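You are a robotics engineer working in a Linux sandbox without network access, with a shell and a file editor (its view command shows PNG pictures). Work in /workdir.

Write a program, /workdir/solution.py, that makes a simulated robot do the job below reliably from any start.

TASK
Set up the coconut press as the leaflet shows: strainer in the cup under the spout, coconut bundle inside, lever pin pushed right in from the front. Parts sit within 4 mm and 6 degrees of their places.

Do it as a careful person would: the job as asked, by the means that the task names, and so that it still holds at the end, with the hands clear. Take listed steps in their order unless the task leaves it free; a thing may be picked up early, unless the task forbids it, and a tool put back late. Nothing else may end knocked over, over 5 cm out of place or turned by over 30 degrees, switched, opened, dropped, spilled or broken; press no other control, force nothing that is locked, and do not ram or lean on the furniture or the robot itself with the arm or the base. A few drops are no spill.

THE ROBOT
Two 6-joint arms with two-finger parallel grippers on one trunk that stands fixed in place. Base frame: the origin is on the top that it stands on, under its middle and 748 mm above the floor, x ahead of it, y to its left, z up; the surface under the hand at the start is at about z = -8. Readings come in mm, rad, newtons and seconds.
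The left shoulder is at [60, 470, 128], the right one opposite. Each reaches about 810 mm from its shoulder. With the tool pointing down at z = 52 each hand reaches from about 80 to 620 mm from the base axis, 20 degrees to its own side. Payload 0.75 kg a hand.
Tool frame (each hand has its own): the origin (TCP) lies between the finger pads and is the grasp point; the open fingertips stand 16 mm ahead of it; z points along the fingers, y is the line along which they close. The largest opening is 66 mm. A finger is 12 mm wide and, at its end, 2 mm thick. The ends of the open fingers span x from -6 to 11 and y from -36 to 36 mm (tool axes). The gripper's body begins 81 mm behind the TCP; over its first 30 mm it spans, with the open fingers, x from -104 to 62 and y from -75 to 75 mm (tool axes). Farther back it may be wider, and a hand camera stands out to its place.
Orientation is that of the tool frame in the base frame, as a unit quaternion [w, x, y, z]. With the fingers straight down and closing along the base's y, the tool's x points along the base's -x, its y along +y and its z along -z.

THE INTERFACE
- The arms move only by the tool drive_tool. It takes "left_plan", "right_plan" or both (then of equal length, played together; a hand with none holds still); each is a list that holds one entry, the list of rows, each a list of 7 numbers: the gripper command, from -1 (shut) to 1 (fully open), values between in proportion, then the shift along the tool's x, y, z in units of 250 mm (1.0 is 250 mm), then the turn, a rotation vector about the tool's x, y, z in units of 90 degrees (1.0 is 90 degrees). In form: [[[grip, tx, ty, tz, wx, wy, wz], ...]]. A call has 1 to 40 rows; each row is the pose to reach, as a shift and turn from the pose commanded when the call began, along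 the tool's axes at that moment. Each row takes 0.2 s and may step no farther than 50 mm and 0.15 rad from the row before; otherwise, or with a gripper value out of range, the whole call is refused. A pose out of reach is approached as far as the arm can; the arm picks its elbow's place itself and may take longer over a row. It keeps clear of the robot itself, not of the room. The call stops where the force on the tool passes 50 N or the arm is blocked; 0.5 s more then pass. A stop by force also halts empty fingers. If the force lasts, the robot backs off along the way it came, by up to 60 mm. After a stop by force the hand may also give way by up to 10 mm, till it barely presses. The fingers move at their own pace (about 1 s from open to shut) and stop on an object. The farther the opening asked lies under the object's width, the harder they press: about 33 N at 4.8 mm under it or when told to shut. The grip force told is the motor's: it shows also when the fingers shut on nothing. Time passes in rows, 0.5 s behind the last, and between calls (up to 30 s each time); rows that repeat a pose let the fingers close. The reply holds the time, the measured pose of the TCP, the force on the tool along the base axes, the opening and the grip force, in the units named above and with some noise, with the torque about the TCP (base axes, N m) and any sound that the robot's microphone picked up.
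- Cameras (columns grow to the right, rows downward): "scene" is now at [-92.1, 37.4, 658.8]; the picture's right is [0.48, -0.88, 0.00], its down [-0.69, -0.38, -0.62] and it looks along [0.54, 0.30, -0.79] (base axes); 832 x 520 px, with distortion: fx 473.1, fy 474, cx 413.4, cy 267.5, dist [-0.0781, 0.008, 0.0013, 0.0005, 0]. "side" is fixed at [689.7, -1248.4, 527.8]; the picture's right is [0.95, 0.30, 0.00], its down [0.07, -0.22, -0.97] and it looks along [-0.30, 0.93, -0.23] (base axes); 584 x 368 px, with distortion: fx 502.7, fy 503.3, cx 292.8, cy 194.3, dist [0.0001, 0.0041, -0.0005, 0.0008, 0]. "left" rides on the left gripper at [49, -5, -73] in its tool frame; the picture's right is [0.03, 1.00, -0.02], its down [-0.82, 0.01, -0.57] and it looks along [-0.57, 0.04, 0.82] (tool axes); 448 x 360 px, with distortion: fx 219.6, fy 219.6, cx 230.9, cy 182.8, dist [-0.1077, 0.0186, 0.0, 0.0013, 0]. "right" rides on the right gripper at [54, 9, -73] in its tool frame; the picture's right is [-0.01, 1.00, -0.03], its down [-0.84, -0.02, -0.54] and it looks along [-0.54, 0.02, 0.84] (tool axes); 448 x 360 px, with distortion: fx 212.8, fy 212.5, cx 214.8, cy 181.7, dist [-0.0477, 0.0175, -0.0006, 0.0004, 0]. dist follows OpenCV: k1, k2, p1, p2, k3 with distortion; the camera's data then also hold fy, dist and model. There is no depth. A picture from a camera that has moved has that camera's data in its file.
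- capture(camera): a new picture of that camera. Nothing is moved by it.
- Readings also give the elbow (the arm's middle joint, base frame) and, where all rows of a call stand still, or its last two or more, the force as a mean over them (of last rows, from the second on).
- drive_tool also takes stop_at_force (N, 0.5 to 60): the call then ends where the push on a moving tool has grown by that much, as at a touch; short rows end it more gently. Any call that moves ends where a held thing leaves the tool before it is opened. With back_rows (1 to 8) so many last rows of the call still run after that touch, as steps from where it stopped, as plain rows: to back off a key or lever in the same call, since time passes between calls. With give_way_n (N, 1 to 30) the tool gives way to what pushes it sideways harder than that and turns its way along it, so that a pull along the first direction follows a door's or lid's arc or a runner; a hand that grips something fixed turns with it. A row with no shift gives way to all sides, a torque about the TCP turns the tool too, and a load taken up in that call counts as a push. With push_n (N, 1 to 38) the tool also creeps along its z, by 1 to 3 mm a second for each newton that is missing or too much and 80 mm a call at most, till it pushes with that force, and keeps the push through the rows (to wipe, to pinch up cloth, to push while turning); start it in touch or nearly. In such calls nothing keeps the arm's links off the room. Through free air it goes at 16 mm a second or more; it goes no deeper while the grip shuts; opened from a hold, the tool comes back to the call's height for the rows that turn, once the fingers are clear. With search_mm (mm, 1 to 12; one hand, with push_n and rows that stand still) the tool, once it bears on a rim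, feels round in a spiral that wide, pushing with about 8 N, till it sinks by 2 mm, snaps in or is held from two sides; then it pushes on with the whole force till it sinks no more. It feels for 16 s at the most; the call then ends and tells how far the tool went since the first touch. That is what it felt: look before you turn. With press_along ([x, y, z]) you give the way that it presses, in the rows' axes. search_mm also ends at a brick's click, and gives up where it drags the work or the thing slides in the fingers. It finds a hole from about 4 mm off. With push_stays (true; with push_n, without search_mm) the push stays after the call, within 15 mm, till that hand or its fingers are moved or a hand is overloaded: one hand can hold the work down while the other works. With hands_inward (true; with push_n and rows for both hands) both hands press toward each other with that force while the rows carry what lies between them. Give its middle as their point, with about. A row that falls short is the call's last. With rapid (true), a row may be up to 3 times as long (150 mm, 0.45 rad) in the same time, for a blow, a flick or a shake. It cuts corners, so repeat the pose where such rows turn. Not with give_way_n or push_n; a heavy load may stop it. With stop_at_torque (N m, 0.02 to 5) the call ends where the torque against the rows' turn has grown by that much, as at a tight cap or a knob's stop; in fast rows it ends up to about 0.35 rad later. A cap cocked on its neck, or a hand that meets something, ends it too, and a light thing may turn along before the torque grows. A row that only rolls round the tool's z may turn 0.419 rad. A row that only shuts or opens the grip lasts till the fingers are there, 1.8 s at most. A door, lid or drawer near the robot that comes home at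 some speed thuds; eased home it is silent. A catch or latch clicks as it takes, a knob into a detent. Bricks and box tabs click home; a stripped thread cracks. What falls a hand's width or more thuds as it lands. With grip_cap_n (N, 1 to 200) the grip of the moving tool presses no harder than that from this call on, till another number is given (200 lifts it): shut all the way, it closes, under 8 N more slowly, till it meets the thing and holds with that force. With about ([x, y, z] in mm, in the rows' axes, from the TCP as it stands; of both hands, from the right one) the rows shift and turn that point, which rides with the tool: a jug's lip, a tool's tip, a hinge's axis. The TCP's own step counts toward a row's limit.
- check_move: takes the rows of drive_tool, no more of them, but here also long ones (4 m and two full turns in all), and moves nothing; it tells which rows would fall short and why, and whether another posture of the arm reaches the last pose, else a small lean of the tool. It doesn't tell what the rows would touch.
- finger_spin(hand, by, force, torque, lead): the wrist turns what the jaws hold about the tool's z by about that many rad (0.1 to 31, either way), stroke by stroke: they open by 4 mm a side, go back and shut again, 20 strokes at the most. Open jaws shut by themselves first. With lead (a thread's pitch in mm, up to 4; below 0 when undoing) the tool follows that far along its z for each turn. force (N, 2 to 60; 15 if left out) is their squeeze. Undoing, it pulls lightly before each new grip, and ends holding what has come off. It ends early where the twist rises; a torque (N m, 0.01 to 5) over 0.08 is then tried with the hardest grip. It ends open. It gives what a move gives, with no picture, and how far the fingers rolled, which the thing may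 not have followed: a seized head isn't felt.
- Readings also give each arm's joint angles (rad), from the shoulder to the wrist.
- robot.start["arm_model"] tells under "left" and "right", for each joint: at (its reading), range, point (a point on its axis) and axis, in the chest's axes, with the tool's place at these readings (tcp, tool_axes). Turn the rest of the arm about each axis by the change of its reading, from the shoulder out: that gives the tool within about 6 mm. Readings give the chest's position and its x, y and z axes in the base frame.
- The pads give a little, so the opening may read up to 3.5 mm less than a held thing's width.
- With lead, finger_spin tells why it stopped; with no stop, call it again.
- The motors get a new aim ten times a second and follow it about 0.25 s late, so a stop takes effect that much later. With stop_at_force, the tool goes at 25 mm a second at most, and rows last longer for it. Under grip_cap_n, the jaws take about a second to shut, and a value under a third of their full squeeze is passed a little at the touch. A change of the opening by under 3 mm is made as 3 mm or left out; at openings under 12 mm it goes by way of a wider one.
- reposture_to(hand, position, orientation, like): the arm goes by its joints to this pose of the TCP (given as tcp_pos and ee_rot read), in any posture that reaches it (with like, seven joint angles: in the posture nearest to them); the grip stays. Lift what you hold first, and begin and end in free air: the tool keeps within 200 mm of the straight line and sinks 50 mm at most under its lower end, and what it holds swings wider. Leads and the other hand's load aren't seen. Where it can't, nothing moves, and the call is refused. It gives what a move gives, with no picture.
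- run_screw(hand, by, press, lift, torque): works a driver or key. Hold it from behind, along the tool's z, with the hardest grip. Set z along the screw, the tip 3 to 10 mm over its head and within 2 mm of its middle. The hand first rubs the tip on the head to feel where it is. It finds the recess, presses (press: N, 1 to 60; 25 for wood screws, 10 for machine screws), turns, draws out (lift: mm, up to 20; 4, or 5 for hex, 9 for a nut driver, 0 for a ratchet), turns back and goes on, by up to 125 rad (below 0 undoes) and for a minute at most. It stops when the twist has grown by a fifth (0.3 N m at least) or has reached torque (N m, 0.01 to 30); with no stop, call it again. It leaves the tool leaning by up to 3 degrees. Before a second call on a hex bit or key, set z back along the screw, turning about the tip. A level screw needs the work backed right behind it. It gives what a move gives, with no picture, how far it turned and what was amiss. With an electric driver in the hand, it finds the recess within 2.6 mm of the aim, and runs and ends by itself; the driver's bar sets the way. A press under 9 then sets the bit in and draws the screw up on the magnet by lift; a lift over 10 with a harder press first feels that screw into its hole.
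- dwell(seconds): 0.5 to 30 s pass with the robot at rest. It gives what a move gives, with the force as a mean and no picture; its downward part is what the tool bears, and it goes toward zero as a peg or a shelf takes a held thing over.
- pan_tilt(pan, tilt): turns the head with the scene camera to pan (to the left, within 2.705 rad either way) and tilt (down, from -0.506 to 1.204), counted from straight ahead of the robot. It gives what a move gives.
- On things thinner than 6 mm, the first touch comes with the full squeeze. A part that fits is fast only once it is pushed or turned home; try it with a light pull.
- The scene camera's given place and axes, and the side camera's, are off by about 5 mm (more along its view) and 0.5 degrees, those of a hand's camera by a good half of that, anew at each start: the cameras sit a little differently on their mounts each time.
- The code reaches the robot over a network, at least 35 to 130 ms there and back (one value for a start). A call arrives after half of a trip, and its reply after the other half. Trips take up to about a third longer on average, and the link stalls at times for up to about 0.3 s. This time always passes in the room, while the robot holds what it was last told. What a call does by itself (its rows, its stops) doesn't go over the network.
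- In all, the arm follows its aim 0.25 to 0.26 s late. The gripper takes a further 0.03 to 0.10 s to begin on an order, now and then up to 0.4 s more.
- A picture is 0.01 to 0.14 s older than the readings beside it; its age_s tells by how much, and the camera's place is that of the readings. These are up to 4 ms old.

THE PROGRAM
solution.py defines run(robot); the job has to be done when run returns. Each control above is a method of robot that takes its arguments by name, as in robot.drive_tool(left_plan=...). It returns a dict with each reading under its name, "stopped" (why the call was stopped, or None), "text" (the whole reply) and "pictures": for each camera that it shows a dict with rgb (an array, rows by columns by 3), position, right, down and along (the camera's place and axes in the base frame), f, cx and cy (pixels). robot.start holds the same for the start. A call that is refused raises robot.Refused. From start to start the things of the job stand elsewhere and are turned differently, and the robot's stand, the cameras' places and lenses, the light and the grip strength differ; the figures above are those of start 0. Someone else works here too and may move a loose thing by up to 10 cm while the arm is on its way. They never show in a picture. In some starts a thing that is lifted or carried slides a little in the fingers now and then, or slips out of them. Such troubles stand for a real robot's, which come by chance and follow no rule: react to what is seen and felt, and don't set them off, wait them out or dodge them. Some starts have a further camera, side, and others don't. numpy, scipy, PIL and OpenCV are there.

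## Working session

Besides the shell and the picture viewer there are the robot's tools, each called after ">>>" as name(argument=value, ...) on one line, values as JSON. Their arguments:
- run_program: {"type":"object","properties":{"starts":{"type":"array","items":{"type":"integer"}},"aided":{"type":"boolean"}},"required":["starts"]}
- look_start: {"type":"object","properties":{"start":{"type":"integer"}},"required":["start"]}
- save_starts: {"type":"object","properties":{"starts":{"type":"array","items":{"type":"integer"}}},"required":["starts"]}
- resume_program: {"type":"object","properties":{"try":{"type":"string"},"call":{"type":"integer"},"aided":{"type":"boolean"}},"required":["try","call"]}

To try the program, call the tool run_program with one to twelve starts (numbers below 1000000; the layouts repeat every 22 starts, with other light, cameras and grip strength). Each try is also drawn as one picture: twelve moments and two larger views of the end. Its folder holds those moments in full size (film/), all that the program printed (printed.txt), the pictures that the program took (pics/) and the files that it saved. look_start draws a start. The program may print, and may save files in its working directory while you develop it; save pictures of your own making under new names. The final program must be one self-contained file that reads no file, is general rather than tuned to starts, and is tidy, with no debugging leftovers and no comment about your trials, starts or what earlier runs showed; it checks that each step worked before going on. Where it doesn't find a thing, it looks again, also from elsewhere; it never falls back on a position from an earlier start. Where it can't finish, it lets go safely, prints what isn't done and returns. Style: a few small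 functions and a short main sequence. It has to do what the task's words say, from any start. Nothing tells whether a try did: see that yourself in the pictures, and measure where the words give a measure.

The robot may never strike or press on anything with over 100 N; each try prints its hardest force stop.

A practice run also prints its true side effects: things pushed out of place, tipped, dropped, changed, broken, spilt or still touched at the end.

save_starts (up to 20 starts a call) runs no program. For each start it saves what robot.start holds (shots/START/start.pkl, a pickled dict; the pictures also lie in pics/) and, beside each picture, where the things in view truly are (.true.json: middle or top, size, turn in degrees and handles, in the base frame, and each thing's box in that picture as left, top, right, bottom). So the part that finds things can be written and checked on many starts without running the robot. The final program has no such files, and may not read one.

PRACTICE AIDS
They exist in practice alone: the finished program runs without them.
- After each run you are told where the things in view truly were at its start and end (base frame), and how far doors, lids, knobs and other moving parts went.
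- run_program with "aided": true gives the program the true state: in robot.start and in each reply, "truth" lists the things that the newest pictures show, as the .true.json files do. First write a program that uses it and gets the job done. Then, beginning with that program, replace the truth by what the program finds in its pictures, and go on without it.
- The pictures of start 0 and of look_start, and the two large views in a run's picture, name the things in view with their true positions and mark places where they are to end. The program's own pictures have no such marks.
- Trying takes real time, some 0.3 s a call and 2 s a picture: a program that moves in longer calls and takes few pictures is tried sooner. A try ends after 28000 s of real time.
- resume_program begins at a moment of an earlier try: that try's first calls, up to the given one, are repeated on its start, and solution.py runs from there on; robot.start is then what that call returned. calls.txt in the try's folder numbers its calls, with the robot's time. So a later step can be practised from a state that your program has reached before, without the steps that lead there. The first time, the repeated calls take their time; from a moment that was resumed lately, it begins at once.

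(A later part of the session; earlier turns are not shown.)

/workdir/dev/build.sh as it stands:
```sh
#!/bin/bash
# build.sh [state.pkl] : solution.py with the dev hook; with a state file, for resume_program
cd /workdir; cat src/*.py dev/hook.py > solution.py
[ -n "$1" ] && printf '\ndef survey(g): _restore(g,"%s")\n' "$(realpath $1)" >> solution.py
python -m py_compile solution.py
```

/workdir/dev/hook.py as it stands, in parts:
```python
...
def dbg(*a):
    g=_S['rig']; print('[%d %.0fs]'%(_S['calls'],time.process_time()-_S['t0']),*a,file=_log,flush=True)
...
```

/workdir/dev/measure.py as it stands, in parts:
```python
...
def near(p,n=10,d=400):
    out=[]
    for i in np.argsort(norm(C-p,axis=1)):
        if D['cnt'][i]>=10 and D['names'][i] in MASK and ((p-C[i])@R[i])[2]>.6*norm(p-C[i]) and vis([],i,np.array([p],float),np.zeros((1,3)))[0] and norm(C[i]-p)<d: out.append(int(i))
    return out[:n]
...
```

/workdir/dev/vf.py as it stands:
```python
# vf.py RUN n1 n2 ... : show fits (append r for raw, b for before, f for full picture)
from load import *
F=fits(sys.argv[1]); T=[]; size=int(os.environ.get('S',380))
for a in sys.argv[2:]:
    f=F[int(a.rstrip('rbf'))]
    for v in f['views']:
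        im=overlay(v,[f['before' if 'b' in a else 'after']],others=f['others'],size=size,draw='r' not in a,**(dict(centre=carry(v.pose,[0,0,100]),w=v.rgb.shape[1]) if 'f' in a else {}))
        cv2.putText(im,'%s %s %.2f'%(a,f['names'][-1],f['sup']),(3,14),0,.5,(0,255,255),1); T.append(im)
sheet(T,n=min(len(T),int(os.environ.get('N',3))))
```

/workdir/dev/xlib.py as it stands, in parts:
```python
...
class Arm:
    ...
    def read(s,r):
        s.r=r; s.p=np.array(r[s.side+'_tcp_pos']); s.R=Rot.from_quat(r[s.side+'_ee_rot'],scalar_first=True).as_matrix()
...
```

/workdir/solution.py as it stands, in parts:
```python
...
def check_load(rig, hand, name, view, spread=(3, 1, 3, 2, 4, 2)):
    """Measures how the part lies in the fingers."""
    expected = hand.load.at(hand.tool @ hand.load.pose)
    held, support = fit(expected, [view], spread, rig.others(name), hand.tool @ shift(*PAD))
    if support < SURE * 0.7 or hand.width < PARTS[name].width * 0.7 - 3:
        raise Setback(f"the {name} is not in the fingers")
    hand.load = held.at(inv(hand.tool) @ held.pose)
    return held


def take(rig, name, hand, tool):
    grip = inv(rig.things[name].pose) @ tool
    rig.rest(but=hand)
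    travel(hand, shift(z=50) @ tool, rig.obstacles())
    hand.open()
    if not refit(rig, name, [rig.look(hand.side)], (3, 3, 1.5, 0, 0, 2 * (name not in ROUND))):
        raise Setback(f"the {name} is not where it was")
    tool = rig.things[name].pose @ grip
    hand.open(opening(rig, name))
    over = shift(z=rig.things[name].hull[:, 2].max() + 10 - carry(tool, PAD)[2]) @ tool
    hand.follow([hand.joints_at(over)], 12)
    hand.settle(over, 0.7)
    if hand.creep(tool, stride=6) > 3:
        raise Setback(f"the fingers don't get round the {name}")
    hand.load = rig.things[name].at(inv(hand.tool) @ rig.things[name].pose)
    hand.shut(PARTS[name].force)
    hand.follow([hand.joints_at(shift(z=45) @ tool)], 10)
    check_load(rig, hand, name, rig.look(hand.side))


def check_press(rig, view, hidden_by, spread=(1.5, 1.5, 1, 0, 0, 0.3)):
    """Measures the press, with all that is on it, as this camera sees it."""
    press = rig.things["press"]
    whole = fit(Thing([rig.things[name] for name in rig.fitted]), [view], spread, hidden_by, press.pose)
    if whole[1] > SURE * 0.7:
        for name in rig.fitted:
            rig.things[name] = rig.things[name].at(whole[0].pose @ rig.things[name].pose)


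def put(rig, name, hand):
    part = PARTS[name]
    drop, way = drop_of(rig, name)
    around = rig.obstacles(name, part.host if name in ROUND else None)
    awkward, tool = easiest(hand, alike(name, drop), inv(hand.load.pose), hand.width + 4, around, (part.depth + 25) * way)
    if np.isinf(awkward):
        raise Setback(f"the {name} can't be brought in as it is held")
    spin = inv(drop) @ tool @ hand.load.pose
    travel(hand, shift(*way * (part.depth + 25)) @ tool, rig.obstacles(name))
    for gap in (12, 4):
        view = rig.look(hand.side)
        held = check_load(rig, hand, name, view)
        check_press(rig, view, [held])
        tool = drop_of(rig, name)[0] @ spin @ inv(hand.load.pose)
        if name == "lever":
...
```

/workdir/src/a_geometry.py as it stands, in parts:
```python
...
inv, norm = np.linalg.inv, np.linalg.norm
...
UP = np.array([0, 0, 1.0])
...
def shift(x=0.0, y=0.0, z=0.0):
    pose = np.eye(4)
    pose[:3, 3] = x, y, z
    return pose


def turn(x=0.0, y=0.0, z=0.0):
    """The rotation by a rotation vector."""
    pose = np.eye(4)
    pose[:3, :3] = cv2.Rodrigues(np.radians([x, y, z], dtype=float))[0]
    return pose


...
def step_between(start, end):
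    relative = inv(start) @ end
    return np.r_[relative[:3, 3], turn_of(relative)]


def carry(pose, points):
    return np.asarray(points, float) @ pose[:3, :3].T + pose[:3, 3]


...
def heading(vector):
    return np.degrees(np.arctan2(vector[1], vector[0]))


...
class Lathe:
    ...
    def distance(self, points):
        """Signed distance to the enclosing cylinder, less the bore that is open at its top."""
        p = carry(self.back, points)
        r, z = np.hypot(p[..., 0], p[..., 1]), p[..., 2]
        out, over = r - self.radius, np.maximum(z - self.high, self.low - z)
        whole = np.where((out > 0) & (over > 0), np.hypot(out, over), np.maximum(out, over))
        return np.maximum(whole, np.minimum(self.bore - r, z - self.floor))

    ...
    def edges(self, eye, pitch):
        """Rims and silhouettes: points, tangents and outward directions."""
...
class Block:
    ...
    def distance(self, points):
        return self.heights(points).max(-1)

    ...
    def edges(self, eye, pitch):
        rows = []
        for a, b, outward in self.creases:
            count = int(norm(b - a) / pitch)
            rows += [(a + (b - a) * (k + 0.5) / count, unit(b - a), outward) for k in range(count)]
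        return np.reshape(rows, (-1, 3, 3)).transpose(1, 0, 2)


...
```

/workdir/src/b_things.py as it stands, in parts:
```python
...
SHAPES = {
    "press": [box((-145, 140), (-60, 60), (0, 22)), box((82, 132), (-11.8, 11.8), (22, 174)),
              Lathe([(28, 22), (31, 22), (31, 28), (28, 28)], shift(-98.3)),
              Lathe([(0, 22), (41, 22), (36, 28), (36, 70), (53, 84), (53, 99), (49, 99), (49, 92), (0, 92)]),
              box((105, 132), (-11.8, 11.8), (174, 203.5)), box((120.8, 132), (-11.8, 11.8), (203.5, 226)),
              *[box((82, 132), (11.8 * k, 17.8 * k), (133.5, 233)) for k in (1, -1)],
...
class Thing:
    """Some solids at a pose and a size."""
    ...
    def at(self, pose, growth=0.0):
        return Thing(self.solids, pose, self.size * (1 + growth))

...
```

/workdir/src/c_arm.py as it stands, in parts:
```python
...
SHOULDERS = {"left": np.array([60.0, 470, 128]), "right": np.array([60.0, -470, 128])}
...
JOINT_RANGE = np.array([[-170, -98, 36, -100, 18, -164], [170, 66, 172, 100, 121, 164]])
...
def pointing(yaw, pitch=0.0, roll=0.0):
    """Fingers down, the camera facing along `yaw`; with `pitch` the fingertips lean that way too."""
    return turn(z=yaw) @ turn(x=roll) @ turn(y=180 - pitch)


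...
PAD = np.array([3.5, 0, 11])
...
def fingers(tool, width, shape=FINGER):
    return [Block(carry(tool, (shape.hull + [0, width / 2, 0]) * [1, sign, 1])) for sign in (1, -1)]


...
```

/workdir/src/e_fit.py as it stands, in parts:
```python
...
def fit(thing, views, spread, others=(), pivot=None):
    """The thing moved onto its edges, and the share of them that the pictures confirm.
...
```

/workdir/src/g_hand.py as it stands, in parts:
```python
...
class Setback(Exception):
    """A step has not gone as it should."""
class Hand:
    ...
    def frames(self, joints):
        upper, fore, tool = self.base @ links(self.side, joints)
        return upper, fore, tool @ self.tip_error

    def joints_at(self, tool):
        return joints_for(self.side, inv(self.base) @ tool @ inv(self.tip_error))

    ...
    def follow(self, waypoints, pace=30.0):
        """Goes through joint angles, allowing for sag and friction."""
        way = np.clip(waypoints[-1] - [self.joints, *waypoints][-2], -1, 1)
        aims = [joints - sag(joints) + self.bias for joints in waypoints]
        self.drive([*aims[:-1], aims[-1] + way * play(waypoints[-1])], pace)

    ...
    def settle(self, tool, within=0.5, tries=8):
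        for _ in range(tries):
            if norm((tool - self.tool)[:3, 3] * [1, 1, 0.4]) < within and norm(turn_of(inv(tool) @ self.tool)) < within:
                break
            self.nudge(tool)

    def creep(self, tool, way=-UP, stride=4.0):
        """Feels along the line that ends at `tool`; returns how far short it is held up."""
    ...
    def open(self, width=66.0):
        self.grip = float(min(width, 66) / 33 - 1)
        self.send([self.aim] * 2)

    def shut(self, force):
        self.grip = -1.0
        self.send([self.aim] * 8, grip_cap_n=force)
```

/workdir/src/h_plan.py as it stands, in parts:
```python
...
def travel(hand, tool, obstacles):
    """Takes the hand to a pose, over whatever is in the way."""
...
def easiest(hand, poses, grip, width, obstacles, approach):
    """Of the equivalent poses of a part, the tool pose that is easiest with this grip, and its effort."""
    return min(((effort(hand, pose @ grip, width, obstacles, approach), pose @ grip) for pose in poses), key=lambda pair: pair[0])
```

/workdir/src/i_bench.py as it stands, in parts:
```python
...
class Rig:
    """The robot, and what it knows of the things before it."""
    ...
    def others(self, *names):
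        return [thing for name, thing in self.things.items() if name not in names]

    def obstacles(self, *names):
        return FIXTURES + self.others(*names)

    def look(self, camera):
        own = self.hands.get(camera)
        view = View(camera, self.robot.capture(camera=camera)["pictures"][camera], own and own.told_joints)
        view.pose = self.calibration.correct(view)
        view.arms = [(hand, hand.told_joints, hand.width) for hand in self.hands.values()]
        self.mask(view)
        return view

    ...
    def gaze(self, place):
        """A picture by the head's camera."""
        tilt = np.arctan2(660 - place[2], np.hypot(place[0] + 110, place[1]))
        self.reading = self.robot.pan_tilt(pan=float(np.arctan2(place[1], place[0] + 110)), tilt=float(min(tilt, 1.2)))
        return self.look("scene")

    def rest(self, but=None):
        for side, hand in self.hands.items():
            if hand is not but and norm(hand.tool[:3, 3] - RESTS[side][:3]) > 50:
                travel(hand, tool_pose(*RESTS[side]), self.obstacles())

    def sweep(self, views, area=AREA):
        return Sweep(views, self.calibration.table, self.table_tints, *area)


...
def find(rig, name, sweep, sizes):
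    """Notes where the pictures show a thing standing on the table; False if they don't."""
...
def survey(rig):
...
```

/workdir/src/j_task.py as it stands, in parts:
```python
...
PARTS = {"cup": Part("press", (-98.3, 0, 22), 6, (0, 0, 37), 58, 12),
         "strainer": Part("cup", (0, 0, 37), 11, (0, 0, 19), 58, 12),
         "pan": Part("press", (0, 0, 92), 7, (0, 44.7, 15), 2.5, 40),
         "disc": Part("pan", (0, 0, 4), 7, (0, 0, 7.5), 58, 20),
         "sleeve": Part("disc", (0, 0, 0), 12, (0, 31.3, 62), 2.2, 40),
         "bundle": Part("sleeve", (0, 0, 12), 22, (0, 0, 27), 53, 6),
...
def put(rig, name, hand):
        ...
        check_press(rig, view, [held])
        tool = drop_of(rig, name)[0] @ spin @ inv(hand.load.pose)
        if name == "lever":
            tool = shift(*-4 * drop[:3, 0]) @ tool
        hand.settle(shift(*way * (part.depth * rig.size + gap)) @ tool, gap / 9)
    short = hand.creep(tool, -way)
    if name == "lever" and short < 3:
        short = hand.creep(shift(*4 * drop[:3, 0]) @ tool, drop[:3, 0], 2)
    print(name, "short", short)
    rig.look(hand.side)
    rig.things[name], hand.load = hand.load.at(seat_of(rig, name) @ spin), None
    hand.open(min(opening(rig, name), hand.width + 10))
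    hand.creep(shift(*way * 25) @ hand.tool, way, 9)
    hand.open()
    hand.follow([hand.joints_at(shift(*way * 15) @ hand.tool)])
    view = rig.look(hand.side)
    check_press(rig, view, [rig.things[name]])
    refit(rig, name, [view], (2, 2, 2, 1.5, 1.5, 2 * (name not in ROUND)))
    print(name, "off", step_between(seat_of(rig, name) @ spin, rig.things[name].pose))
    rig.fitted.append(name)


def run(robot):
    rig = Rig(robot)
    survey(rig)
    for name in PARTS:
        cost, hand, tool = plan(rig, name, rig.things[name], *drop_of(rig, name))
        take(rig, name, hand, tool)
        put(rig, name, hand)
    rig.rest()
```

```bash
cd /workdir && python - <<'E'
p='src/j_task.py'; s=open(p).read()
s=s.replace('''    for name in PARTS:
        cost,''','''    for name in PARTS:
        if name in rig.fitted:
            continue
        cost,''')
s=s.replace('    print(name, "short", short)\n','').replace('''    print(name, "off", step''','''    dbg(name, "off", step''')
open(p,'w').write(s)
E
dev/build.sh runs/011_start0/state_136.pkl
```

```text
(no output)
```

>>> resume_program(try="011_start0", call=136)

```text
start 0: the program ran to its end; ended at 263 s after 33 calls; force stops 0; side effects: press pan is still touched; picture: runs/013_start0/film.png
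truly, at the start (base frame, mm): milk cup middle [89.0, 266.0, 15.0], turned 96.0 degrees; milk strainer middle [214.0, 499.0, 4.0], turned 137.0 degrees; spouted pan middle [343.0, 471.0, 3.0], turned -63.0 degrees; drain disc middle [416.0, 352.0, -2.0], turned 73.0 degrees; pierced sleeve middle [509.0, 522.0, 27.0], turned 22.0 degrees; coconut bundle middle [224.0, -92.0, 11.0], turned -103.0 degrees; plunger middle [444.0, -93.0, 18.0], turned -55.0 degrees; press lever middle [193.0, 161.0, 5.0], turned -79.0 degrees; pivot pin middle [335.0, -13.0, 1.0], turned -73.0 degrees; powder drawer middle [290.0, -349.0, 15.0], turned -97.0 degrees; clamp plate middle [481.0, -475.0, 8.0], turned -84.0 degrees; plate rest middle [481.0, -475.0, -2.0], turned -84.0 degrees; spacer middle [291.0, -254.0, 6.0], turned -92.0 degrees; picture leaflet middle [604.0, 221.0, 123.0], turned -83.0 degrees; copper hopper middle [475.0, -249.0, 21.0], turned -99.0 degrees; wing nut middle [297.0, -202.0, 4.0], turned -46.0 degrees
truly, at the end (base frame, mm): milk cup middle [330.0, 255.0, 35.0], turned 131.0 degrees; milk strainer middle [329.0, 255.0, 57.0], turned 58.0 degrees; spouted pan middle [512.0, 564.0, 101.0], turned -121.0 degrees; drain disc middle [503.0, 547.0, 99.0], turned 37.0 degrees; pierced sleeve middle [448.0, 537.0, 27.0], turned 20.0 degrees; coconut bundle middle [224.0, -92.0, 11.0], turned -103.0 degrees; plunger middle [444.0, -93.0, 18.0], turned -55.0 degrees; press lever middle [193.0, 161.0, 5.0], turned -79.0 degrees; pivot pin middle [335.0, -13.0, 1.0], turned -73.0 degrees; drip plate middle [388.0, 723.0, 1.0], turned -86.0 degrees; powder drawer middle [290.0, -349.0, 15.0], turned -97.0 degrees; picture leaflet middle [549.0, 875.0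, 123.0], turned -85.0 degrees; picture leaflet middle [604.0, 221.0, 123.0], turned -83.0 degrees; clamp plate middle [481.0, -475.0, 8.0], turned -84.0 degrees; plate rest middle [481.0, -475.0, -2.0], turned -84.0 degrees; coffee cup middle [310.0, 860.0, 27.0], turned -61.0 degrees
"solution.py", line 1106, in run
    take(rig, name, hand, tool)
    ~~~~^^^^^^^^^^^^^^^^^^^^^^^
  File "solution.py", line 1123, in new
    r=old(*a,**k)
  File "solution.py", line 1043, in take
    raise Setback(f"the {name} is not where it was")
<run_path>.Setback: the sleeve is not where it was
```

```bash
cd /workdir && cat runs/013_start0/dev.txt
```

```text
[136 0s] TAKE disc left [414.3 360.4  11.7] tilt 0 [-18.  17. 111.  -0.  52. -63.]
[139 0s]   fit#1 disc 0.67 [ 1.3  1.4 -0.5  0.   0.  -0. ]
[142 0s]   settle 1 [0.6 0.  0.5]
[145 0s]   creep -1.2 -3,2,-3 -1,2,2 -7,-2,-12 F [-6.  1.  0.]
[146 1s]   shut 52.9 19.1
[148 1s]   fit#2 disc 0.61 [-0.5  0.6  0.7 -0.4 -0.6  0. ]
[150 1s]   fit#3 disc 0.68 [ 0.1 -0.1  0.   0.4  0.  -0. ]
[150 1s]   fit#4 whole 0.63 [-0.1 -0.4  1.  -0.  -0.  -0.3]
[151 1s]   settle 1 [ 0.2  0.3 -0.3]
[152 1s]   fit#5 disc 0.70 [-0.1 -0.  -0.2  0.1 -0.8  0.2]
[152 1s]   fit#6 whole 0.63 [-0.2 -0.2 -1.1  0.   0.  -0.1]
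[154 1s]   settle 2 [-0.   0.3 -0.3]
[157 1s]   creep -0.5 -2,-5,-11 1,-2,6 9,7,-5 F [-1. -0.  2.]
[163 1s]   creep 0.1 -5,5,-15 2,-3,-18 -4,3,-1 -4,2,-1 F [ 2. -2. -4.]
[166 1s]   fit#7 whole 0.32 [-0.2 -0.   0.5 -0.  -0.  -0. ]
[166 1s]   fit#8 disc 0.16 [-1.8  5.   0.2  0.3 -0.5  0. ]
[166 1s] disc off [ 0.  -0.2 -0.5  0.  -0.   0. ]
[166 2s] TAKE sleeve left [499.4 557.8  62.5] tilt 0 [11. 24. 88.  0. 68. -4.]
[169 2s]   fit#9 sleeve 0.20 [ 1.2  1.7  0.1 -0.   0.   0. ]
[169 2s] SETBACK the sleeve is not where it was
[169 2s] Traceback (most recent call last):
  File "solution.py", line 1167, in run
    try: _run(_Count(robot))
         ~~~~^^^^^^^^^^^^^^^
  File "solution.py", line 1106, in run
    take(rig, name, hand, tool)
    ~~~~^^^^^^^^^^^^^^^^^^^^^^^
  File "solution.py", line 1123, in new
    r=old(*a,**k)
  File "solution.py", line 1043, in take
    raise Setback(f"the {name} is not where it was")
<run_path>.Setback: the sleeve is not where it was

[169 2s] END
```

```bash
cd /workdir/dev && python vf.py 013 5fr 6f 8fr 5 6 8
```

```text
(no output)
```

View /tmp/a.png

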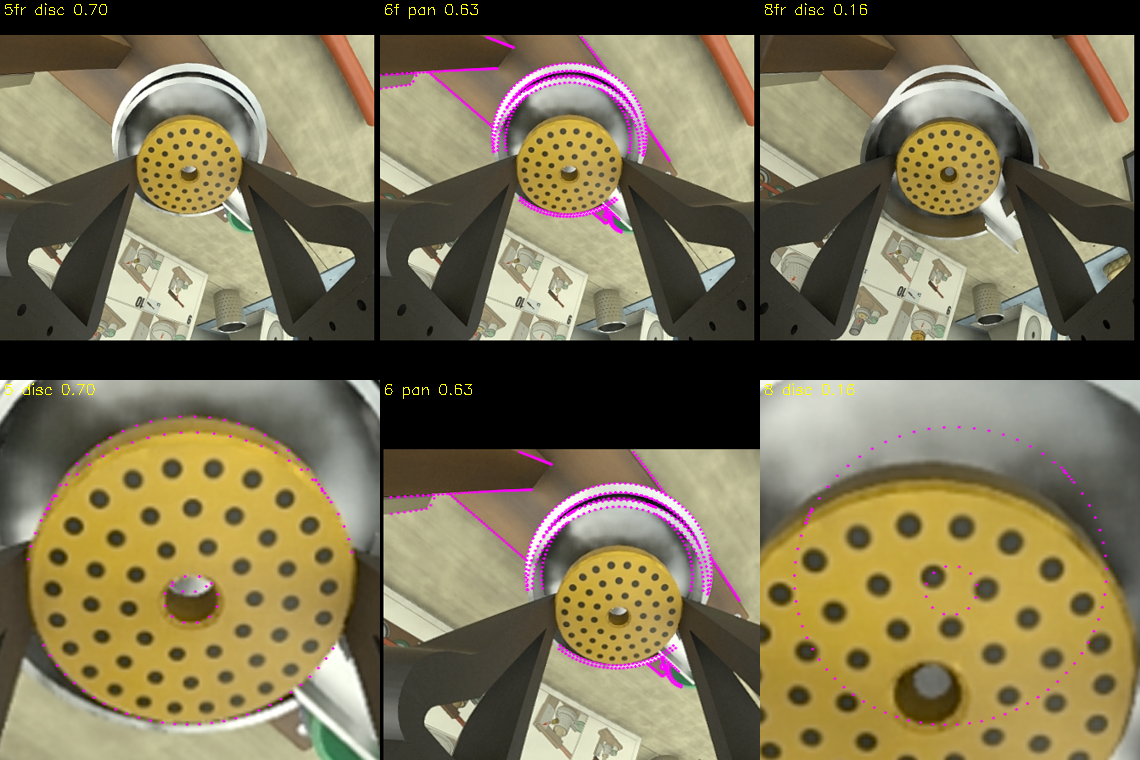

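```bash
cd /workdir
cat > src/j_task.py <<'E'


# ---------------------------------------------------------------- how each part is taken and where it goes

class Part(NamedTuple):
    host: str        # what it goes onto
    seat: tuple      # its origin there, in the press's axes
    depth: float     # how far it travels between first touch and release
    pinch: tuple     # where the pads take it
    width: float     # its thickness there
    slack: float     # how much wider the fingers open to let it go
    force: float     # the grip that it bears (N)


PARTS = {"cup": Part("press", (-98.3, 0, 22), 6, (0, 0, 37), 58, 10, 12),
         "strainer": Part("cup", (0, 0, 37), 11, (0, 0, 19), 58, 10, 12),
         "pan": Part("press", (0, 0, 92), 7, (0, 44.7, 15), 2.5, 10, 40),
         "disc": Part("pan", (0, 0, 4), 7, (0, 0, 10), 58, 5, 20),
         "sleeve": Part("disc", (0, 0, 0), 12, (0, 31.3, 62), 2.2, 10, 40),
         "bundle": Part("sleeve", (0, 0, 12), 22, (0, 0, 27), 53, 8, 6),
         "plunger": Part("sleeve", (0, 0, 52), 23, (0, 0, 41), 32, 10, 25),
         "lever": Part("press", (-89.7, 0, 218), 29, (97, 0, -1), 22, 10, 40),
         "pin": Part("press", (100.3, -30.8, 218), 44, (-3, 0, 0), 21, 10, 40)}
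ROUND = ("cup", "strainer", "disc", "sleeve", "bundle", "plunger")
TURNS = [turn(z=angle) for angle in range(0, 360, 15)]
EASY = 12


class Goal(NamedTuple):
    pose: np.ndarray   # where the part is let go
    way: np.ndarray    # the direction from which it comes
    depth: float
    on_press: bool


def seat_of(rig, name):
    part, press = PARTS[name], rig.things["press"]
    seat = shift(*(rig.things[part.host].place - press.place)) @ press.pose @ shift(*np.multiply(part.seat, rig.size))
    return seat @ turn(z=90) if name == "pin" else seat


def goal_of(rig, name):
    seat = seat_of(rig, name)
    way = -seat[:3, 0] if name == "pin" else UP
    return Goal(shift(z=41 * rig.size * (name == "bundle")) @ seat, way, PARTS[name].depth * rig.size, True)


def alike(name, pose):
    """The poses in which a part looks and fits the same."""
    if name == "pin" and pose[2, 3] > 100:
        return [pose @ turn(x=angle) for angle in range(-60, 61, 10)]
    return [pose @ spin for spin in TURNS] if name in ROUND else [pose]


def opening(rig, name, slack=14):
    return min(66, PARTS[name].width * rig.size + slack)


def grips(rig, name):
    """Tool poses relative to the part, each with its drawback, the best first."""
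    pinch = np.multiply(PARTS[name].pinch, rig.size)
    best = 25 if name == "pin" else 0
    pitches = (25, 15, 35) if name == "pin" else (0, 12, -12, 24, -24, 35, 45, -45)
    for pitch, spin, side in itertools.product(pitches, TURNS if name == "pan" else TURNS[:1], {1, -1 if pinch[1] else 1}):
        grip = spin @ shift(*pinch * [1, side, 1]) @ pointing(0, pitch) @ shift(*-PAD)
        if name != "pan" or grip[0, 3] > -35:
            yield ((pitch - best) / 17) ** 2, grip


def delivery(rig, name, hand, grip, goal):
    """The effort of bringing a part to its goal with this grip, and the easiest tool pose for it."""
    return easiest(hand, alike(name, goal.pose), grip, opening(rig, name, 2), rig.obstacles(name), (goal.depth + 25) * goal.way)


def plan(rig, name, thing, goal):
    """The least effort of bringing a thing to a goal, with the hand and the tool pose to take it with."""
    best = np.inf, None, None
    for (drawback, grip), hand in itertools.product(grips(rig, name), rig.hands.values()):
        if drawback + 1 < best[0]:
            taking, tool = easiest(hand, alike(name, thing.pose), grip, opening(rig, name), rig.obstacles(name), 50 * UP)
            if drawback + taking < best[0]:
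                total = drawback + taking + delivery(rig, name, hand, grip, goal)[0]
                best = min(best, (total, hand, tool), key=lambda choice: choice[0])
    return best


def free_spots(rig, name, near):
    """Goals on the table with room round them, the nearest first."""
    thing = Thing(SHAPES[name], size=rig.size)
    places = np.array(list(itertools.product(range(100, 460, 20), range(-200, 500, 20), [0])))
    places = places[np.argsort(norm(places[:, :2] - near[:2], axis=1))] + (rig.calibration.table - thing.hull[:, 2].min()) * UP
    for place, yaw in itertools.product(places, [0] if name in ROUND else [0, 60, -60]):
        pose = shift(*place) @ turn(z=heading(seat_of(rig, name)[:, 0]) + yaw)
        outline = thing.at(pose).edges(place + 900 * UP, 15)[0]
        if all(obstacle.distance(outline).min() > 28 for obstacle in rig.obstacles(name)):
            yield Goal(pose, UP, 2, False)


def next_move(rig, name):
    """The hand, its grasp and the goal: the part's seat if that is easy, else a place from which it is."""
    thing, seat = rig.things[name], goal_of(rig, name)
    moves = [(*plan(rig, name, thing, seat), seat)]
    for spot in itertools.islice(free_spots(rig, name, np.array([220, 10])), 0, 40, 4):
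        if min(move[0] for move in moves) < EASY + 4 * len(moves) - 4:
            break
        effort_there, hand, tool = plan(rig, name, thing, spot)
        if hand:
            moves.append((effort_there + plan(rig, name, thing.at(spot.pose), seat)[0] + 3, hand, tool, spot))
    _, hand, tool, goal = min(moves, key=lambda move: move[0])
    if hand is None:
        raise Setback(f"the {name} can't be taken where it lies")
    return hand, tool, goal
E
cat > src/k_job.py <<'E'


# ---------------------------------------------------------------- the job

SURE = 0.36


def refit(rig, name, views, spread):
    thing, support = fit(rig.things[name], views, spread, rig.others(name))
    if support > SURE:
        rig.things[name] = thing
    return support > SURE


def check_load(rig, hand, name, view, spread=(3, 1, 3, 2, 4, 2)):
    """Measures how the part lies in the fingers."""
    expected = hand.load.at(hand.tool @ hand.load.pose)
    held, support = fit(expected, [view], spread, rig.others(name), hand.tool @ shift(*PAD))
    if support < SURE * 0.5 or hand.width < PARTS[name].width * 0.7 - 3:
        raise Setback(f"the {name} is not in the fingers")
    hand.load = held.at(inv(hand.tool) @ held.pose)
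    return held


def check_press(rig, view, hidden_by, spread=(1.5, 1.5, 1, 0, 0, 0.3)):
    """Measures the press, with all that is on it, as this camera sees it."""
    press = rig.things["press"]
    whole = fit(Thing([rig.things[name] for name in rig.fitted]), [view], spread, hidden_by, press.pose)
    if whole[1] > SURE * 0.7:
        for name in rig.fitted:
            rig.things[name] = rig.things[name].at(whole[0].pose @ rig.things[name].pose)


def search(rig, name, hand, near):
    """Looks for a part round a place."""
    views = []
    toward = heading(near - SHOULDERS[hand.side])
    for yaw in (-50, 0, 50):
        tool = shift(*near[:2], 210) @ pointing(toward + yaw, -10) @ shift(70)
        travel(hand, hand.frames(np.clip(hand.joints_at(tool), *JOINT_RANGE))[2], rig.obstacles())
        views.append(rig.look(hand.side))
    views.append(rig.gaze(near))
    if not find(rig, name, rig.sweep(views, (near[:2] - 230, near[:2] + 230)), [rig.size]):
        raise Setback(f"the {name} is not to be seen")


def take(rig, name, hand, tool):
    grip = inv(rig.things[name].pose) @ tool
    rig.rest(but=hand)
    travel(hand, shift(z=50) @ tool, rig.obstacles())
    hand.open()
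    if not refit(rig, name, [rig.look(hand.side)], (3, 3, 1.5, 0, 0, 2 * (name not in ROUND))):
        search(rig, name, hand, rig.things[name].place)
        raise Setback(f"the {name} is not where it was")
    tool = rig.things[name].pose @ grip
    hand.open(opening(rig, name))
    over = shift(z=rig.things[name].hull[:, 2].max() + 10 - carry(tool, PAD)[2]) @ tool
    hand.follow([hand.joints_at(over)], 12)
    hand.settle(over, 0.7)
    if hand.creep(tool, stride=6) > 3:
        raise Setback(f"the fingers don't get round the {name}")
    hand.load = rig.things[name].at(inv(hand.tool) @ rig.things[name].pose)
    hand.shut(PARTS[name].force)
    hand.follow([hand.joints_at(shift(z=45) @ tool)], 10)
    check_load(rig, hand, name, rig.look(hand.side))


def put(rig, name, hand, goal):
    awkward, tool = delivery(rig, name, hand, inv(hand.load.pose), goal)
    if np.isinf(awkward):
        raise Setback(f"the {name} can't be brought in as it is held")
    spin = inv(goal.pose) @ tool @ hand.load.pose
    travel(hand, shift(*goal.way * (goal.depth + 25)) @ tool, rig.obstacles(name))
    for gap in (12, 4):
        view = rig.look(hand.side)
        held = check_load(rig, hand, name, view)
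        if goal.on_press:
            check_press(rig, view, [held])
            goal = goal_of(rig, name)
        tool = goal.pose @ spin @ inv(hand.load.pose)
        if name == "lever":
            tool = shift(*-4 * goal.pose[:3, 0]) @ tool
        hand.settle(shift(*goal.way * (goal.depth + gap)) @ tool, gap / 9)
    short = hand.creep(tool, -goal.way)
    if name == "lever" and short < 3:
        short = hand.creep(shift(*4 * goal.pose[:3, 0]) @ tool, goal.pose[:3, 0], 2)
    check_load(rig, hand, name, rig.look(hand.side))
    target = (seat_of(rig, name) if goal.on_press else goal.pose) @ spin
    rig.things[name], hand.load = hand.load.at(target), None
    hand.open(opening(rig, name, PARTS[name].slack))
    hand.creep(shift(*goal.way * 25) @ hand.tool, goal.way, 9)
    hand.open()
    hand.follow([hand.joints_at(shift(*goal.way * 15) @ hand.tool)])
    view = rig.look(hand.side)
    if goal.on_press:
        check_press(rig, view, [rig.things[name]])
    refit(rig, name, [view], (2, 2, 2, 1.5, 1.5, 2 * (name not in ROUND)))
    if goal.on_press:
        dbg(name, "off", step_between(seat_of(rig, name) @ spin, rig.things[name].pose))
        rig.fitted.append(name)


def run(robot):
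    rig = Rig(robot)
    survey(rig)
    for name in PARTS:
        while name not in rig.fitted:
            hand, tool, goal = next_move(rig, name)
            try:
                take(rig, name, hand, tool)
            except Setback as setback:
                if "where it was" in str(setback):
                    continue
                raise
            put(rig, name, hand, goal)
    rig.rest()
E
dev/build.sh runs/011_start0/state_136.pkl
```

```text
(no output)
```

>>> resume_program(try="011_start0", call=136)

```text
start 0: the program ran to its end; ended at 329 s after 87 calls; force stops 0; side effects: none; picture: runs/014_start0/film.png
truly, at the start (base frame, mm): milk cup middle [89.0, 266.0, 15.0], turned 96.0 degrees; milk strainer middle [214.0, 499.0, 4.0], turned 137.0 degrees; spouted pan middle [343.0, 471.0, 3.0], turned -63.0 degrees; drain disc middle [416.0, 352.0, -2.0], turned 73.0 degrees; pierced sleeve middle [509.0, 522.0, 27.0], turned 22.0 degrees; coconut bundle middle [224.0, -92.0, 11.0], turned -103.0 degrees; plunger middle [444.0, -93.0, 18.0], turned -55.0 degrees; press lever middle [193.0, 161.0, 5.0], turned -79.0 degrees; pivot pin middle [335.0, -13.0, 1.0], turned -73.0 degrees; powder drawer middle [290.0, -349.0, 15.0], turned -97.0 degrees; clamp plate middle [481.0, -475.0, 8.0], turned -84.0 degrees; plate rest middle [481.0, -475.0, -2.0], turned -84.0 degrees; spacer middle [291.0, -254.0, 6.0], turned -92.0 degrees; picture leaflet middle [604.0, 221.0, 123.0], turned -83.0 degrees; copper hopper middle [475.0, -249.0, 21.0], turned -99.0 degrees; wing nut middle [297.0, -202.0, 4.0], turned -46.0 degrees
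truly, at the end (base frame, mm): milk cup middle [330.0, 255.0, 35.0], turned 131.0 degrees; milk strainer middle [329.0, 255.0, 57.0], turned 58.0 degrees; spouted pan middle [335.0, 183.0, 88.0], turned -85.0 degrees; drain disc middle [337.0, 163.0, 87.0], turned -12.0 degrees; pierced sleeve middle [338.0, 163.0, 116.0], turned -82.0 degrees; coconut bundle middle [224.0, -92.0, 11.0], turned -103.0 degrees; plunger middle [444.0, -93.0, 18.0], turned -55.0 degrees; press lever middle [193.0, 161.0, 5.0], turned -79.0 degrees; pivot pin middle [335.0, -13.0, 1.0], turned -73.0 degrees; picture leaflet middle [604.0, 221.0, 123.0], turned -83.0 degrees; powder drawer middle [290.0, -349.0, 15.0], turned -97.0 degrees; clamp plate middle [481.0, -475.0, 8.0], turned -84.0 degrees; plate rest middle [481.0, -475.0, -2.0], turned -84.0 degrees; spacer middle [291.0, -254.0, 6.0], turned -92.0 degrees; wing nut middle [353.0, -194.0, 4.0], turned -37.0 degrees; spacer middle [247.0, -185.0, 6.0], turned -70.0 degrees
^^^
  File "solution.py", line 1164, in run
    hand, tool, goal = next_move(rig, name)
                       ~~~~~~~~~^^^^^^^^^^^
  File "solution.py", line 1055, in next_move
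    raise Setback(f"the {name} can't be taken where it lies")
<run_path>.Setback: the bundle can't be taken where it lies
```

```bash
cd /workdir && cat runs/014_start0/dev.txt
```

```text
[136 1s] TAKE disc left [414.3 360.4  14. ] tilt 0 [-18.  16. 111.  -0.  52. -63.]
[139 1s]   fit#1 disc 0.63 [ 0.9  1.  -1.4 -0.  -0.   0. ]
[145 1s]   settle 4 [ 0.3 -0.5  0.6]
[147 1s]   creep 0.3 -5,-3,-8 1,-5,3 F [1. 0. 4.]
[148 1s]   shut 52.9 19.2
[150 1s]   fit#2 disc 0.63 [-0.1 -0.3 -1.1  0.5 -0.7 -0. ]
[153 1s]   fit#3 disc 0.67 [ 0.1 -0.  -0.2 -0.3  0.1 -0. ]
[153 1s]   fit#4 whole 0.59 [ 0.1 -0.4  0.6  0.  -0.  -0.1]
[154 1s]   settle 1 [ 0.2  0.1 -0.7]
[155 1s]   fit#5 disc 0.74 [-0.   0.   0.1  0.1 -0.2  0.2]
[155 1s]   fit#6 whole 0.57 [ 0.1  0.3 -1.  -0.  -0.  -0.1]
[156 1s]   settle 1 [ 0.1 -0.1  0.1]
[159 1s]   creep 0.3 -2,2,2 -1,-3,-4 -3,-1,3 F [-2.  1.  2.]
[160 2s]   fit#7 disc 0.74 [ 0.1 -0.   0.   0.1 -0.  -0.1]
[164 2s]   creep -0.1 7,4,-9 -3,3,-5 3,-4,1 F [ 1. -1. -5.]
[167 2s]   fit#8 whole 0.62 [ 0.1 -0.7  0.3 -0.   0.  -0.1]
[167 2s]   fit#9 disc 0.82 [-0.2 -1.3 -0.6  0.1  0.6  0. ]
[167 2s] disc off [-0.3 -0.5 -1.   0.1  0.6  0.1]
[167 2s] TAKE sleeve left [499.4 557.8  62.5] tilt 0 [11. 24. 88.  0. 68. -4.]
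[170 2s]   fit#10 sleeve 0.06 [ 2.8  2.2  0.3 -0.   0.  -0. ]
[178 3s] find sleeve [442.1 543.9  -5.3] -0
[178 3s] SETBACK the sleeve is not where it was
[178 3s] TAKE sleeve left [438.1 572.8  62.9] tilt 0 [ 14.  14. 103.  -0.  62.  -1.]
[181 3s]   fit#11 sleeve 0.46 [ 0.7  0.4  0.3 -0.  -0.   0. ]
[187 3s]   settle 4 [-0.1 -0.5 -1. ]
[191 3s]   creep -0.6 -10,-1,-2 -1,1,-7 -2,1,-3 -8,-1,-6 F [2. 0. 2.]
[192 3s]   shut 1.9 32.6
[194 3s]   fit#12 sleeve 0.67 [ 1.4  0.9 -1.6  1.1 -0.4  0.4]
[197 4s]   fit#13 sleeve 0.66 [-0.  -0.1  0.2  0.1 -0.  -0.1]
[197 4s]   fit#14 whole 0.64 [-0.   0.6  0.7  0.  -0.  -0.1]
[199 4s]   settle 2 [ 0.5  0.3 -0.2]
[200 4s]   fit#15 sleeve 0.69 [-0.  -0.  -0.2  0.   0.1  0.1]
[200 4s]   fit#16 whole 0.63 [-0.2 -0.1 -0.1 -0.  -0.  -0. ]
[206 4s]   settle 6 [-0.1  0.3 -0. ]
[214 4s]   creep 1.9 7,-5,19 10,-8,19 -3,5,-6 2,-0,5 13,1,19 13,1,19 10,4,19 10,4,19 F [ 1. -0. 10.]
[215 4s]   fit#17 sleeve 0.58 [ 0.4  0.1 -0.6  1.1  1.1  0.2]
[220 4s]   creep -1.4 1,-4,-3 8,3,2 -0,-0,-7 -4,-9,14 F [-2.  1.  0.]
[223 4s]   fit#18 whole 0.61 [-0.2 -0.4  0.8 -0.  -0.   0. ]
[223 4s]   fit#19 sleeve 0.67 [-1.3  0.4  0.7  0.4  0.4  0. ]
[223 4s] sleeve off [-1.2  0.9 -0.2  0.4  0.4 -0. ]
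[223 17s] SETBACK the bundle can't be taken where it lies
[223 17s] Traceback (most recent call last):
  File "solution.py", line 1231, in run
    try: _run(_Count(robot))
         ~~~~^^^^^^^^^^^^^^^
  File "solution.py", line 1164, in run
    hand, tool, goal = next_move(rig, name)
                       ~~~~~~~~~^^^^^^^^^^^
  File "solution.py", line 1055, in next_move
    raise Setback(f"the {name} can't be taken where it lies")
<run_path>.Setback: the bundle can't be taken where it lies

[223 17s] END
```

```bash
cd /workdir && sed -i 's/z=41 \* rig.size/z=44.5 * rig.size/; s/(0, 0, 12), 22, (0, 0, 27)/(0, 0, 12), 19, (0, 0, 27)/' src/j_task.py && dev/build.sh runs/014_start0/state_223.pkl; tail -1 runs/014_start0/calls.txt
```

```text
223 328.9 s capture
```

>>> resume_program(try="014_start0", call=223)

```text
start 0: the program ran to its end; ended at 633 s after 224 calls; force stops 0; side effects: none; picture: runs/015_start0/film.png
truly, at the start (base frame, mm): milk cup middle [89.0, 266.0, 15.0], turned 96.0 degrees; milk strainer middle [214.0, 499.0, 4.0], turned 137.0 degrees; spouted pan middle [343.0, 471.0, 3.0], turned -63.0 degrees; drain disc middle [416.0, 352.0, -2.0], turned 73.0 degrees; pierced sleeve middle [509.0, 522.0, 27.0], turned 22.0 degrees; coconut bundle middle [224.0, -92.0, 11.0], turned -103.0 degrees; plunger middle [444.0, -93.0, 18.0], turned -55.0 degrees; press lever middle [193.0, 161.0, 5.0], turned -79.0 degrees; pivot pin middle [335.0, -13.0, 1.0], turned -73.0 degrees; powder drawer middle [290.0, -349.0, 15.0], turned -97.0 degrees; clamp plate middle [481.0, -475.0, 8.0], turned -84.0 degrees; plate rest middle [481.0, -475.0, -2.0], turned -84.0 degrees; spacer middle [291.0, -254.0, 6.0], turned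 -92.0 degrees; picture leaflet middle [604.0, 221.0, 123.0], turned -83.0 degrees; copper hopper middle [475.0, -249.0, 21.0], turned -99.0 degrees; wing nut middle [297.0, -202.0, 4.0], turned -46.0 degrees
truly, at the end (base frame, mm): milk cup middle [330.0, 255.0, 35.0], turned 131.0 degrees; milk strainer middle [329.0, 255.0, 57.0], turned 58.0 degrees; spouted pan middle [336.0, 182.0, 88.0], turned -85.0 degrees; drain disc middle [338.0, 162.0, 87.0], turned -12.0 degrees; pierced sleeve middle [337.0, 163.0, 116.0], turned -83.0 degrees; coconut bundle middle [334.0, 162.0, 111.0], turned -30.0 degrees; plunger middle [338.0, 163.0, 155.0], turned 56.0 degrees; press lever middle [336.0, 184.0, 194.0], turned -85.0 degrees; pivot pin middle [337.0, 70.0, 194.0], turned -83.0 degrees; powder drawer middle [290.0, -349.0, 15.0], turned -97.0 degrees; woven tray middle [135.0, 748.0, 5.0], turned -85.0 degrees; drip plate middle [388.0, 723.0, 1.0], turned -86.0 degrees; coffee cup middle [310.0, 860.0, 27.0], turned -61.0 degrees; clamp plate middle [481.0, -475.0, 8.0], turned -84.0 degrees; plate rest middle [481.0, -475.0, -2.0], turned -84.0 degrees; spacer middle [291.0, -254.0, 6.0], turned -92.0 degrees
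```

```bash
cd /workdir && cat runs/015_start0/dev.txt
```

```text
[223 1s] TAKE bundle left [224.  -87.   31.9] tilt 12 [-73.  45.  59.  -1.  65.   2.]
[226 1s]   fit#1 bundle 0.37 [ 0.6 -1.3 -0.4  0.   0.  -0. ]
[232 1s]   settle 4 [0.3 0.1 0.8]
[236 1s]   creep 0.5 -3,11,-22 -0,2,14 5,4,6 16,-0,5 F [0. 0. 2.]
[237 1s]   shut 43.7 5.0
[239 1s]   fit#2 bundle 0.34 [-3.3  1.4  0.9 -0.8 -4.3  0.1]
[242 1s]   fit#3 bundle 0.32 [ 0.5  0.   1.   0.  -1.2 -0.1]
[242 2s]   fit#4 whole 0.60 [-0.  -0.4 -0.8 -0.  -0.   0.2]
[243 2s]   settle 1 [-0.7 -0.9 -0.3]
[244 2s]   fit#5 bundle 0.34 [-0.2 -0.   0.5 -0.1  0.3  0. ]
[244 2s]   fit#6 whole 0.61 [ 0.4  0.5 -0.4  0.  -0.   0.1]
[246 2s]   settle 2 [ 0.1  0.2 -0.4]
[251 2s]   creep -0.4 -10,-7,-26 2,-2,-15 -5,-9,7 -6,-9,-7 -3,9,-4 F [ 1. -1.  2.]
[252 2s]   fit#7 bundle 0.33 [-0.5  0.2  1.   0.3  0.5 -0. ]
[257 2s]   creep 0.5 -2,4,-17 4,-1,-6 2,3,-16 3,0,-5 F [ 1. -2. -3.]
[260 2s]   fit#8 whole 0.62 [-0.5 -0.1  0.3  0.  -0.  -0.1]
[260 2s]   fit#9 bundle 0.42 [-0.8  1.8  1.8 -4.2 -0.8 -0.1]
[260 2s] bundle off [-1.3  1.6  1.5 -4.2 -0.8  0. ]
[260 4s] TAKE plunger right [446.6 -83.5  43.2] tilt 0 [45. 46. 55. -0. 80. -0.]
[265 4s]   fit#10 plunger 0.59 [-0.2 -0.1 -1.3 -0.   0.   0. ]
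[271 4s]   settle 4 [ 0.4  0.2 -0.8]
[276 4s]   creep -3.7 10,2,26 15,-8,24 7,-17,-9 3,-5,-7 -9,-14,-37 F [ 9.  9. -0.]
[277 4s]   shut 28.6 22.2
[279 4s]   fit#11 plunger 0.51 [ 0.8 -0.6  0.6 -0.  -0.3  0.2]
[282 4s]   fit#12 plunger 0.56 [-0.6 -0.   2.8  0.1 -0.8 -0.2]
[283 4s]   settle 1 [-0.1 -0.3 -0.6]
[284 4s]   fit#13 plunger 0.54 [ 0.   0.  -0.1 -0.1 -0.1 -0.1]
[288 4s]   settle 4 [-0.3 -0.3  0.1]
[291 4s]   creep -1.6 4,7,3 4,-1,9 -4,-5,-16 F [2. 5. 0.]
[292 4s]   fit#14 plunger 0.59 [ 0. -0. -0. -0.  0.  0.]
[297 4s]   creep -0.0 -2,-7,-59 0,-1,-23 0,-1,-12 3,5,0 F [ 1.  0. -5.]
[300 5s]   fit#15 plunger 0.60 [-0.5  0.2 -2.8 -0.2  0.6 -0. ]
[300 5s] TAKE plunger left [220.1 -23.3  39.5] tilt 1 [-71.  39.  67.  -0.  74.  14.]
[306 5s]   fit#16 plunger 0.60 [-1.1 -1.2 -0.2 -0.  -0.   0. ]
[313 5s]   settle 5 [ 0.4 -0.2  0.2]
[317 6s]   creep -1.7 6,4,7 -4,2,-3 8,-0,11 -5,7,-29 F [-3.  7.  0.]
[318 6s]   shut 28.6 22.1
[320 6s]   fit#17 plunger 0.63 [-0.3 -0.5 -1.6 -0.3  0.5  0. ]
[322 6s]   fit#18 plunger 0.62 [ 0.1 -0.  -0.1 -0.1 -0.2 -0.2]
[322 6s]   fit#19 whole 0.66 [ 0.8 -0.9 -0.1  0.   0.   0. ]
[323 6s]   settle 1 [-0.1 -0.   1.3]
[324 6s]   fit#20 plunger 0.62 [ 0.1 -0.  -0.1  0.  -0.1 -0.1]
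[324 6s]   fit#21 whole 0.64 [-0.2  0.6  0.3  0.  -0.   0.1]
[332 6s]   settle 8 [ 0.9  0.9 -0.3]
[340 6s]   creep -0.2 -3,-3,1 -3,-3,-11 3,2,13 -4,-10,17 -1,1,7 1,-1,15 0,-0,11 1,-1,-2 F [ 5. -4.  2.]
[341 7s]   fit#22 plunger 0.64 [-0.4  0.1  0.5  0.1 -0.7 -0. ]
[346 7s]   creep 0.5 -9,-3,3 7,4,-36 10,1,-0 7,4,-5 F [ 0.  0. -5.]
[349 7s]   fit#23 whole 0.66 [-0.1 -0.1 -0.1 -0.  -0.  -0.1]
[349 7s]   fit#24 plunger 0.66 [-0.5 -0.2 -1.7  0.   0.4 -0. ]
[349 7s] plunger off [-0.6 -0.3 -1.5  0.   0.4  0.1]
[349 7s] TAKE lever left [197.3 135.4  16.7] tilt 0 [-67.  14. 114.   0.  52.  11.]
[352 7s]   fit#25 lever 0.64 [ 0.4  0.  -1.2 -0.  -0.  -0. ]
[355 7s]   settle 1 [-0.6  0.2  0.3]
[360 7s]   creep -0.8 -6,2,2 1,-5,1 1,-5,6 -3,4,5 2,-8,-8 F [-1.  1.  1.]
[361 7s]   shut 19.5 33.8
[363 7s]   fit#26 lever 0.85 [-0.5  0.1  0.5 -0.4 -0.1  0. ]
[365 7s]   fit#27 lever 0.70 [ 0.1  0.2 -0.1 -1.3  0.1 -0.1]
[365 7s]   fit#28 whole 0.64 [-0.1  0.5  0.2 -0.   0.  -0.1]
[366 7s]   settle 1 [-0.5  0.4 -0.5]
[367 7s]   fit#29 lever 0.66 [-0.1 -0.3  0.3  1.4 -0.2  0.1]
[367 7s]   fit#30 whole 0.63 [-0.2 -0.4  0.2 -0.  -0.  -0.1]
[369 7s]   settle 2 [ 0.4 -0.1 -0.3]
[378 7s]   creep 0.3 3,-0,6 5,6,17 -3,-6,4 -7,-2,-2 5,6,-2 6,5,-2 -4,-5,-29 1,-11,9 -1,-8,3 F [ 6. -8.  3.]
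[381 7s]   creep -0.1 2,13,5 6,10,-12 1,-0,-4 F [ 5. -6.  2.]
[382 8s]   fit#31 lever 0.61 [ 1.1 -0.  -0.5  0.4 -4.6  0.2]
[386 8s]   creep 0.7 1,-1,-15 -0,0,-3 -9,-2,-7 F [-5.  6. -5.]
[389 8s]   fit#32 whole 0.63 [ 0.2  0.   0.7  0.   0.  -0.1]
[389 8s]   fit#33 lever 0.63 [ 0.4 -0.2 -0.6  1.1 -1.1  0.4]
[389 8s] lever off [ 0.2 -0.4 -1.3  1.1 -1.1  0.4]
[389 8s] TAKE pin right [310.  -14.4  14.1] tilt 25 [ 68.  32.  90. -27.  45.  68.]
[395 8s]   fit#34 pin 0.57 [-0.2  0.1 -0.   0.   0.  -0.3]
[402 8s]   settle 5 [ 0.2  0.  -0.1]
[407 8s]   creep 0.6 -7,-5,1 -5,4,9 -5,4,-4 -5,4,13 19,3,6 F [-0.  1.  4.]
[408 8s]   shut 19.1 33.0
[410 8s]   fit#35 pin 0.54 [-1.2 -0.4  0.9  1.2  1.9  0.2]
[412 9s]   fit#36 pin 0.62 [ 0.3  0.1  0.2  3.9  0.6 -2.2]
[412 9s]   fit#37 whole 0.46 [-0.7 -1.4 -2.2 -0.   0.   0.1]
[415 9s]   settle 3 [ 0.8 -0.4 -1.9]
[416 9s]   fit#38 pin 0.61 [-0.   0.   0.1  0.1 -0.5 -0.6]
[416 9s]   fit#39 whole 0.47 [-0.3  0.9  0.3 -0.  -0.   0.1]
[420 9s]   settle 4 [ 0.3 -0.1 -0.3]
[435 9s]   creep 0.6 -12,-4,-15 -13,9,-6 -40,7,-11 -31,4,-5 -12,10,-11 -11,8,7 -6,6,1 -14,7,11 -6,2,-1 -5,5,14 -8,4,11 -8,7,0 -3,-1,-5 -8,7,-1 7,5,-0 F [-5. -6. -4.]
[436 9s]   fit#40 pin 0.71 [-0.   0.1 -0.   1.2  1.9 -0.6]
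[442 9s]   creep 0.7 54,-21,-4 28,-8,-2 17,2,10 14,-10,1 7,-6,-0 F [-2. -2. -0.]
[445 10s]   fit#41 whole 0.50 [-0.9  0.2  0.4  0.   0.   0.1]
[445 10s]   fit#42 pin 0.31 [-1.5  2.4 -0.8  0.  -0.   2.8]
[445 10s] pin off [-0.4 -0.9  0.1 -0.  -0.1 -0.1]
[447 10s] END
```

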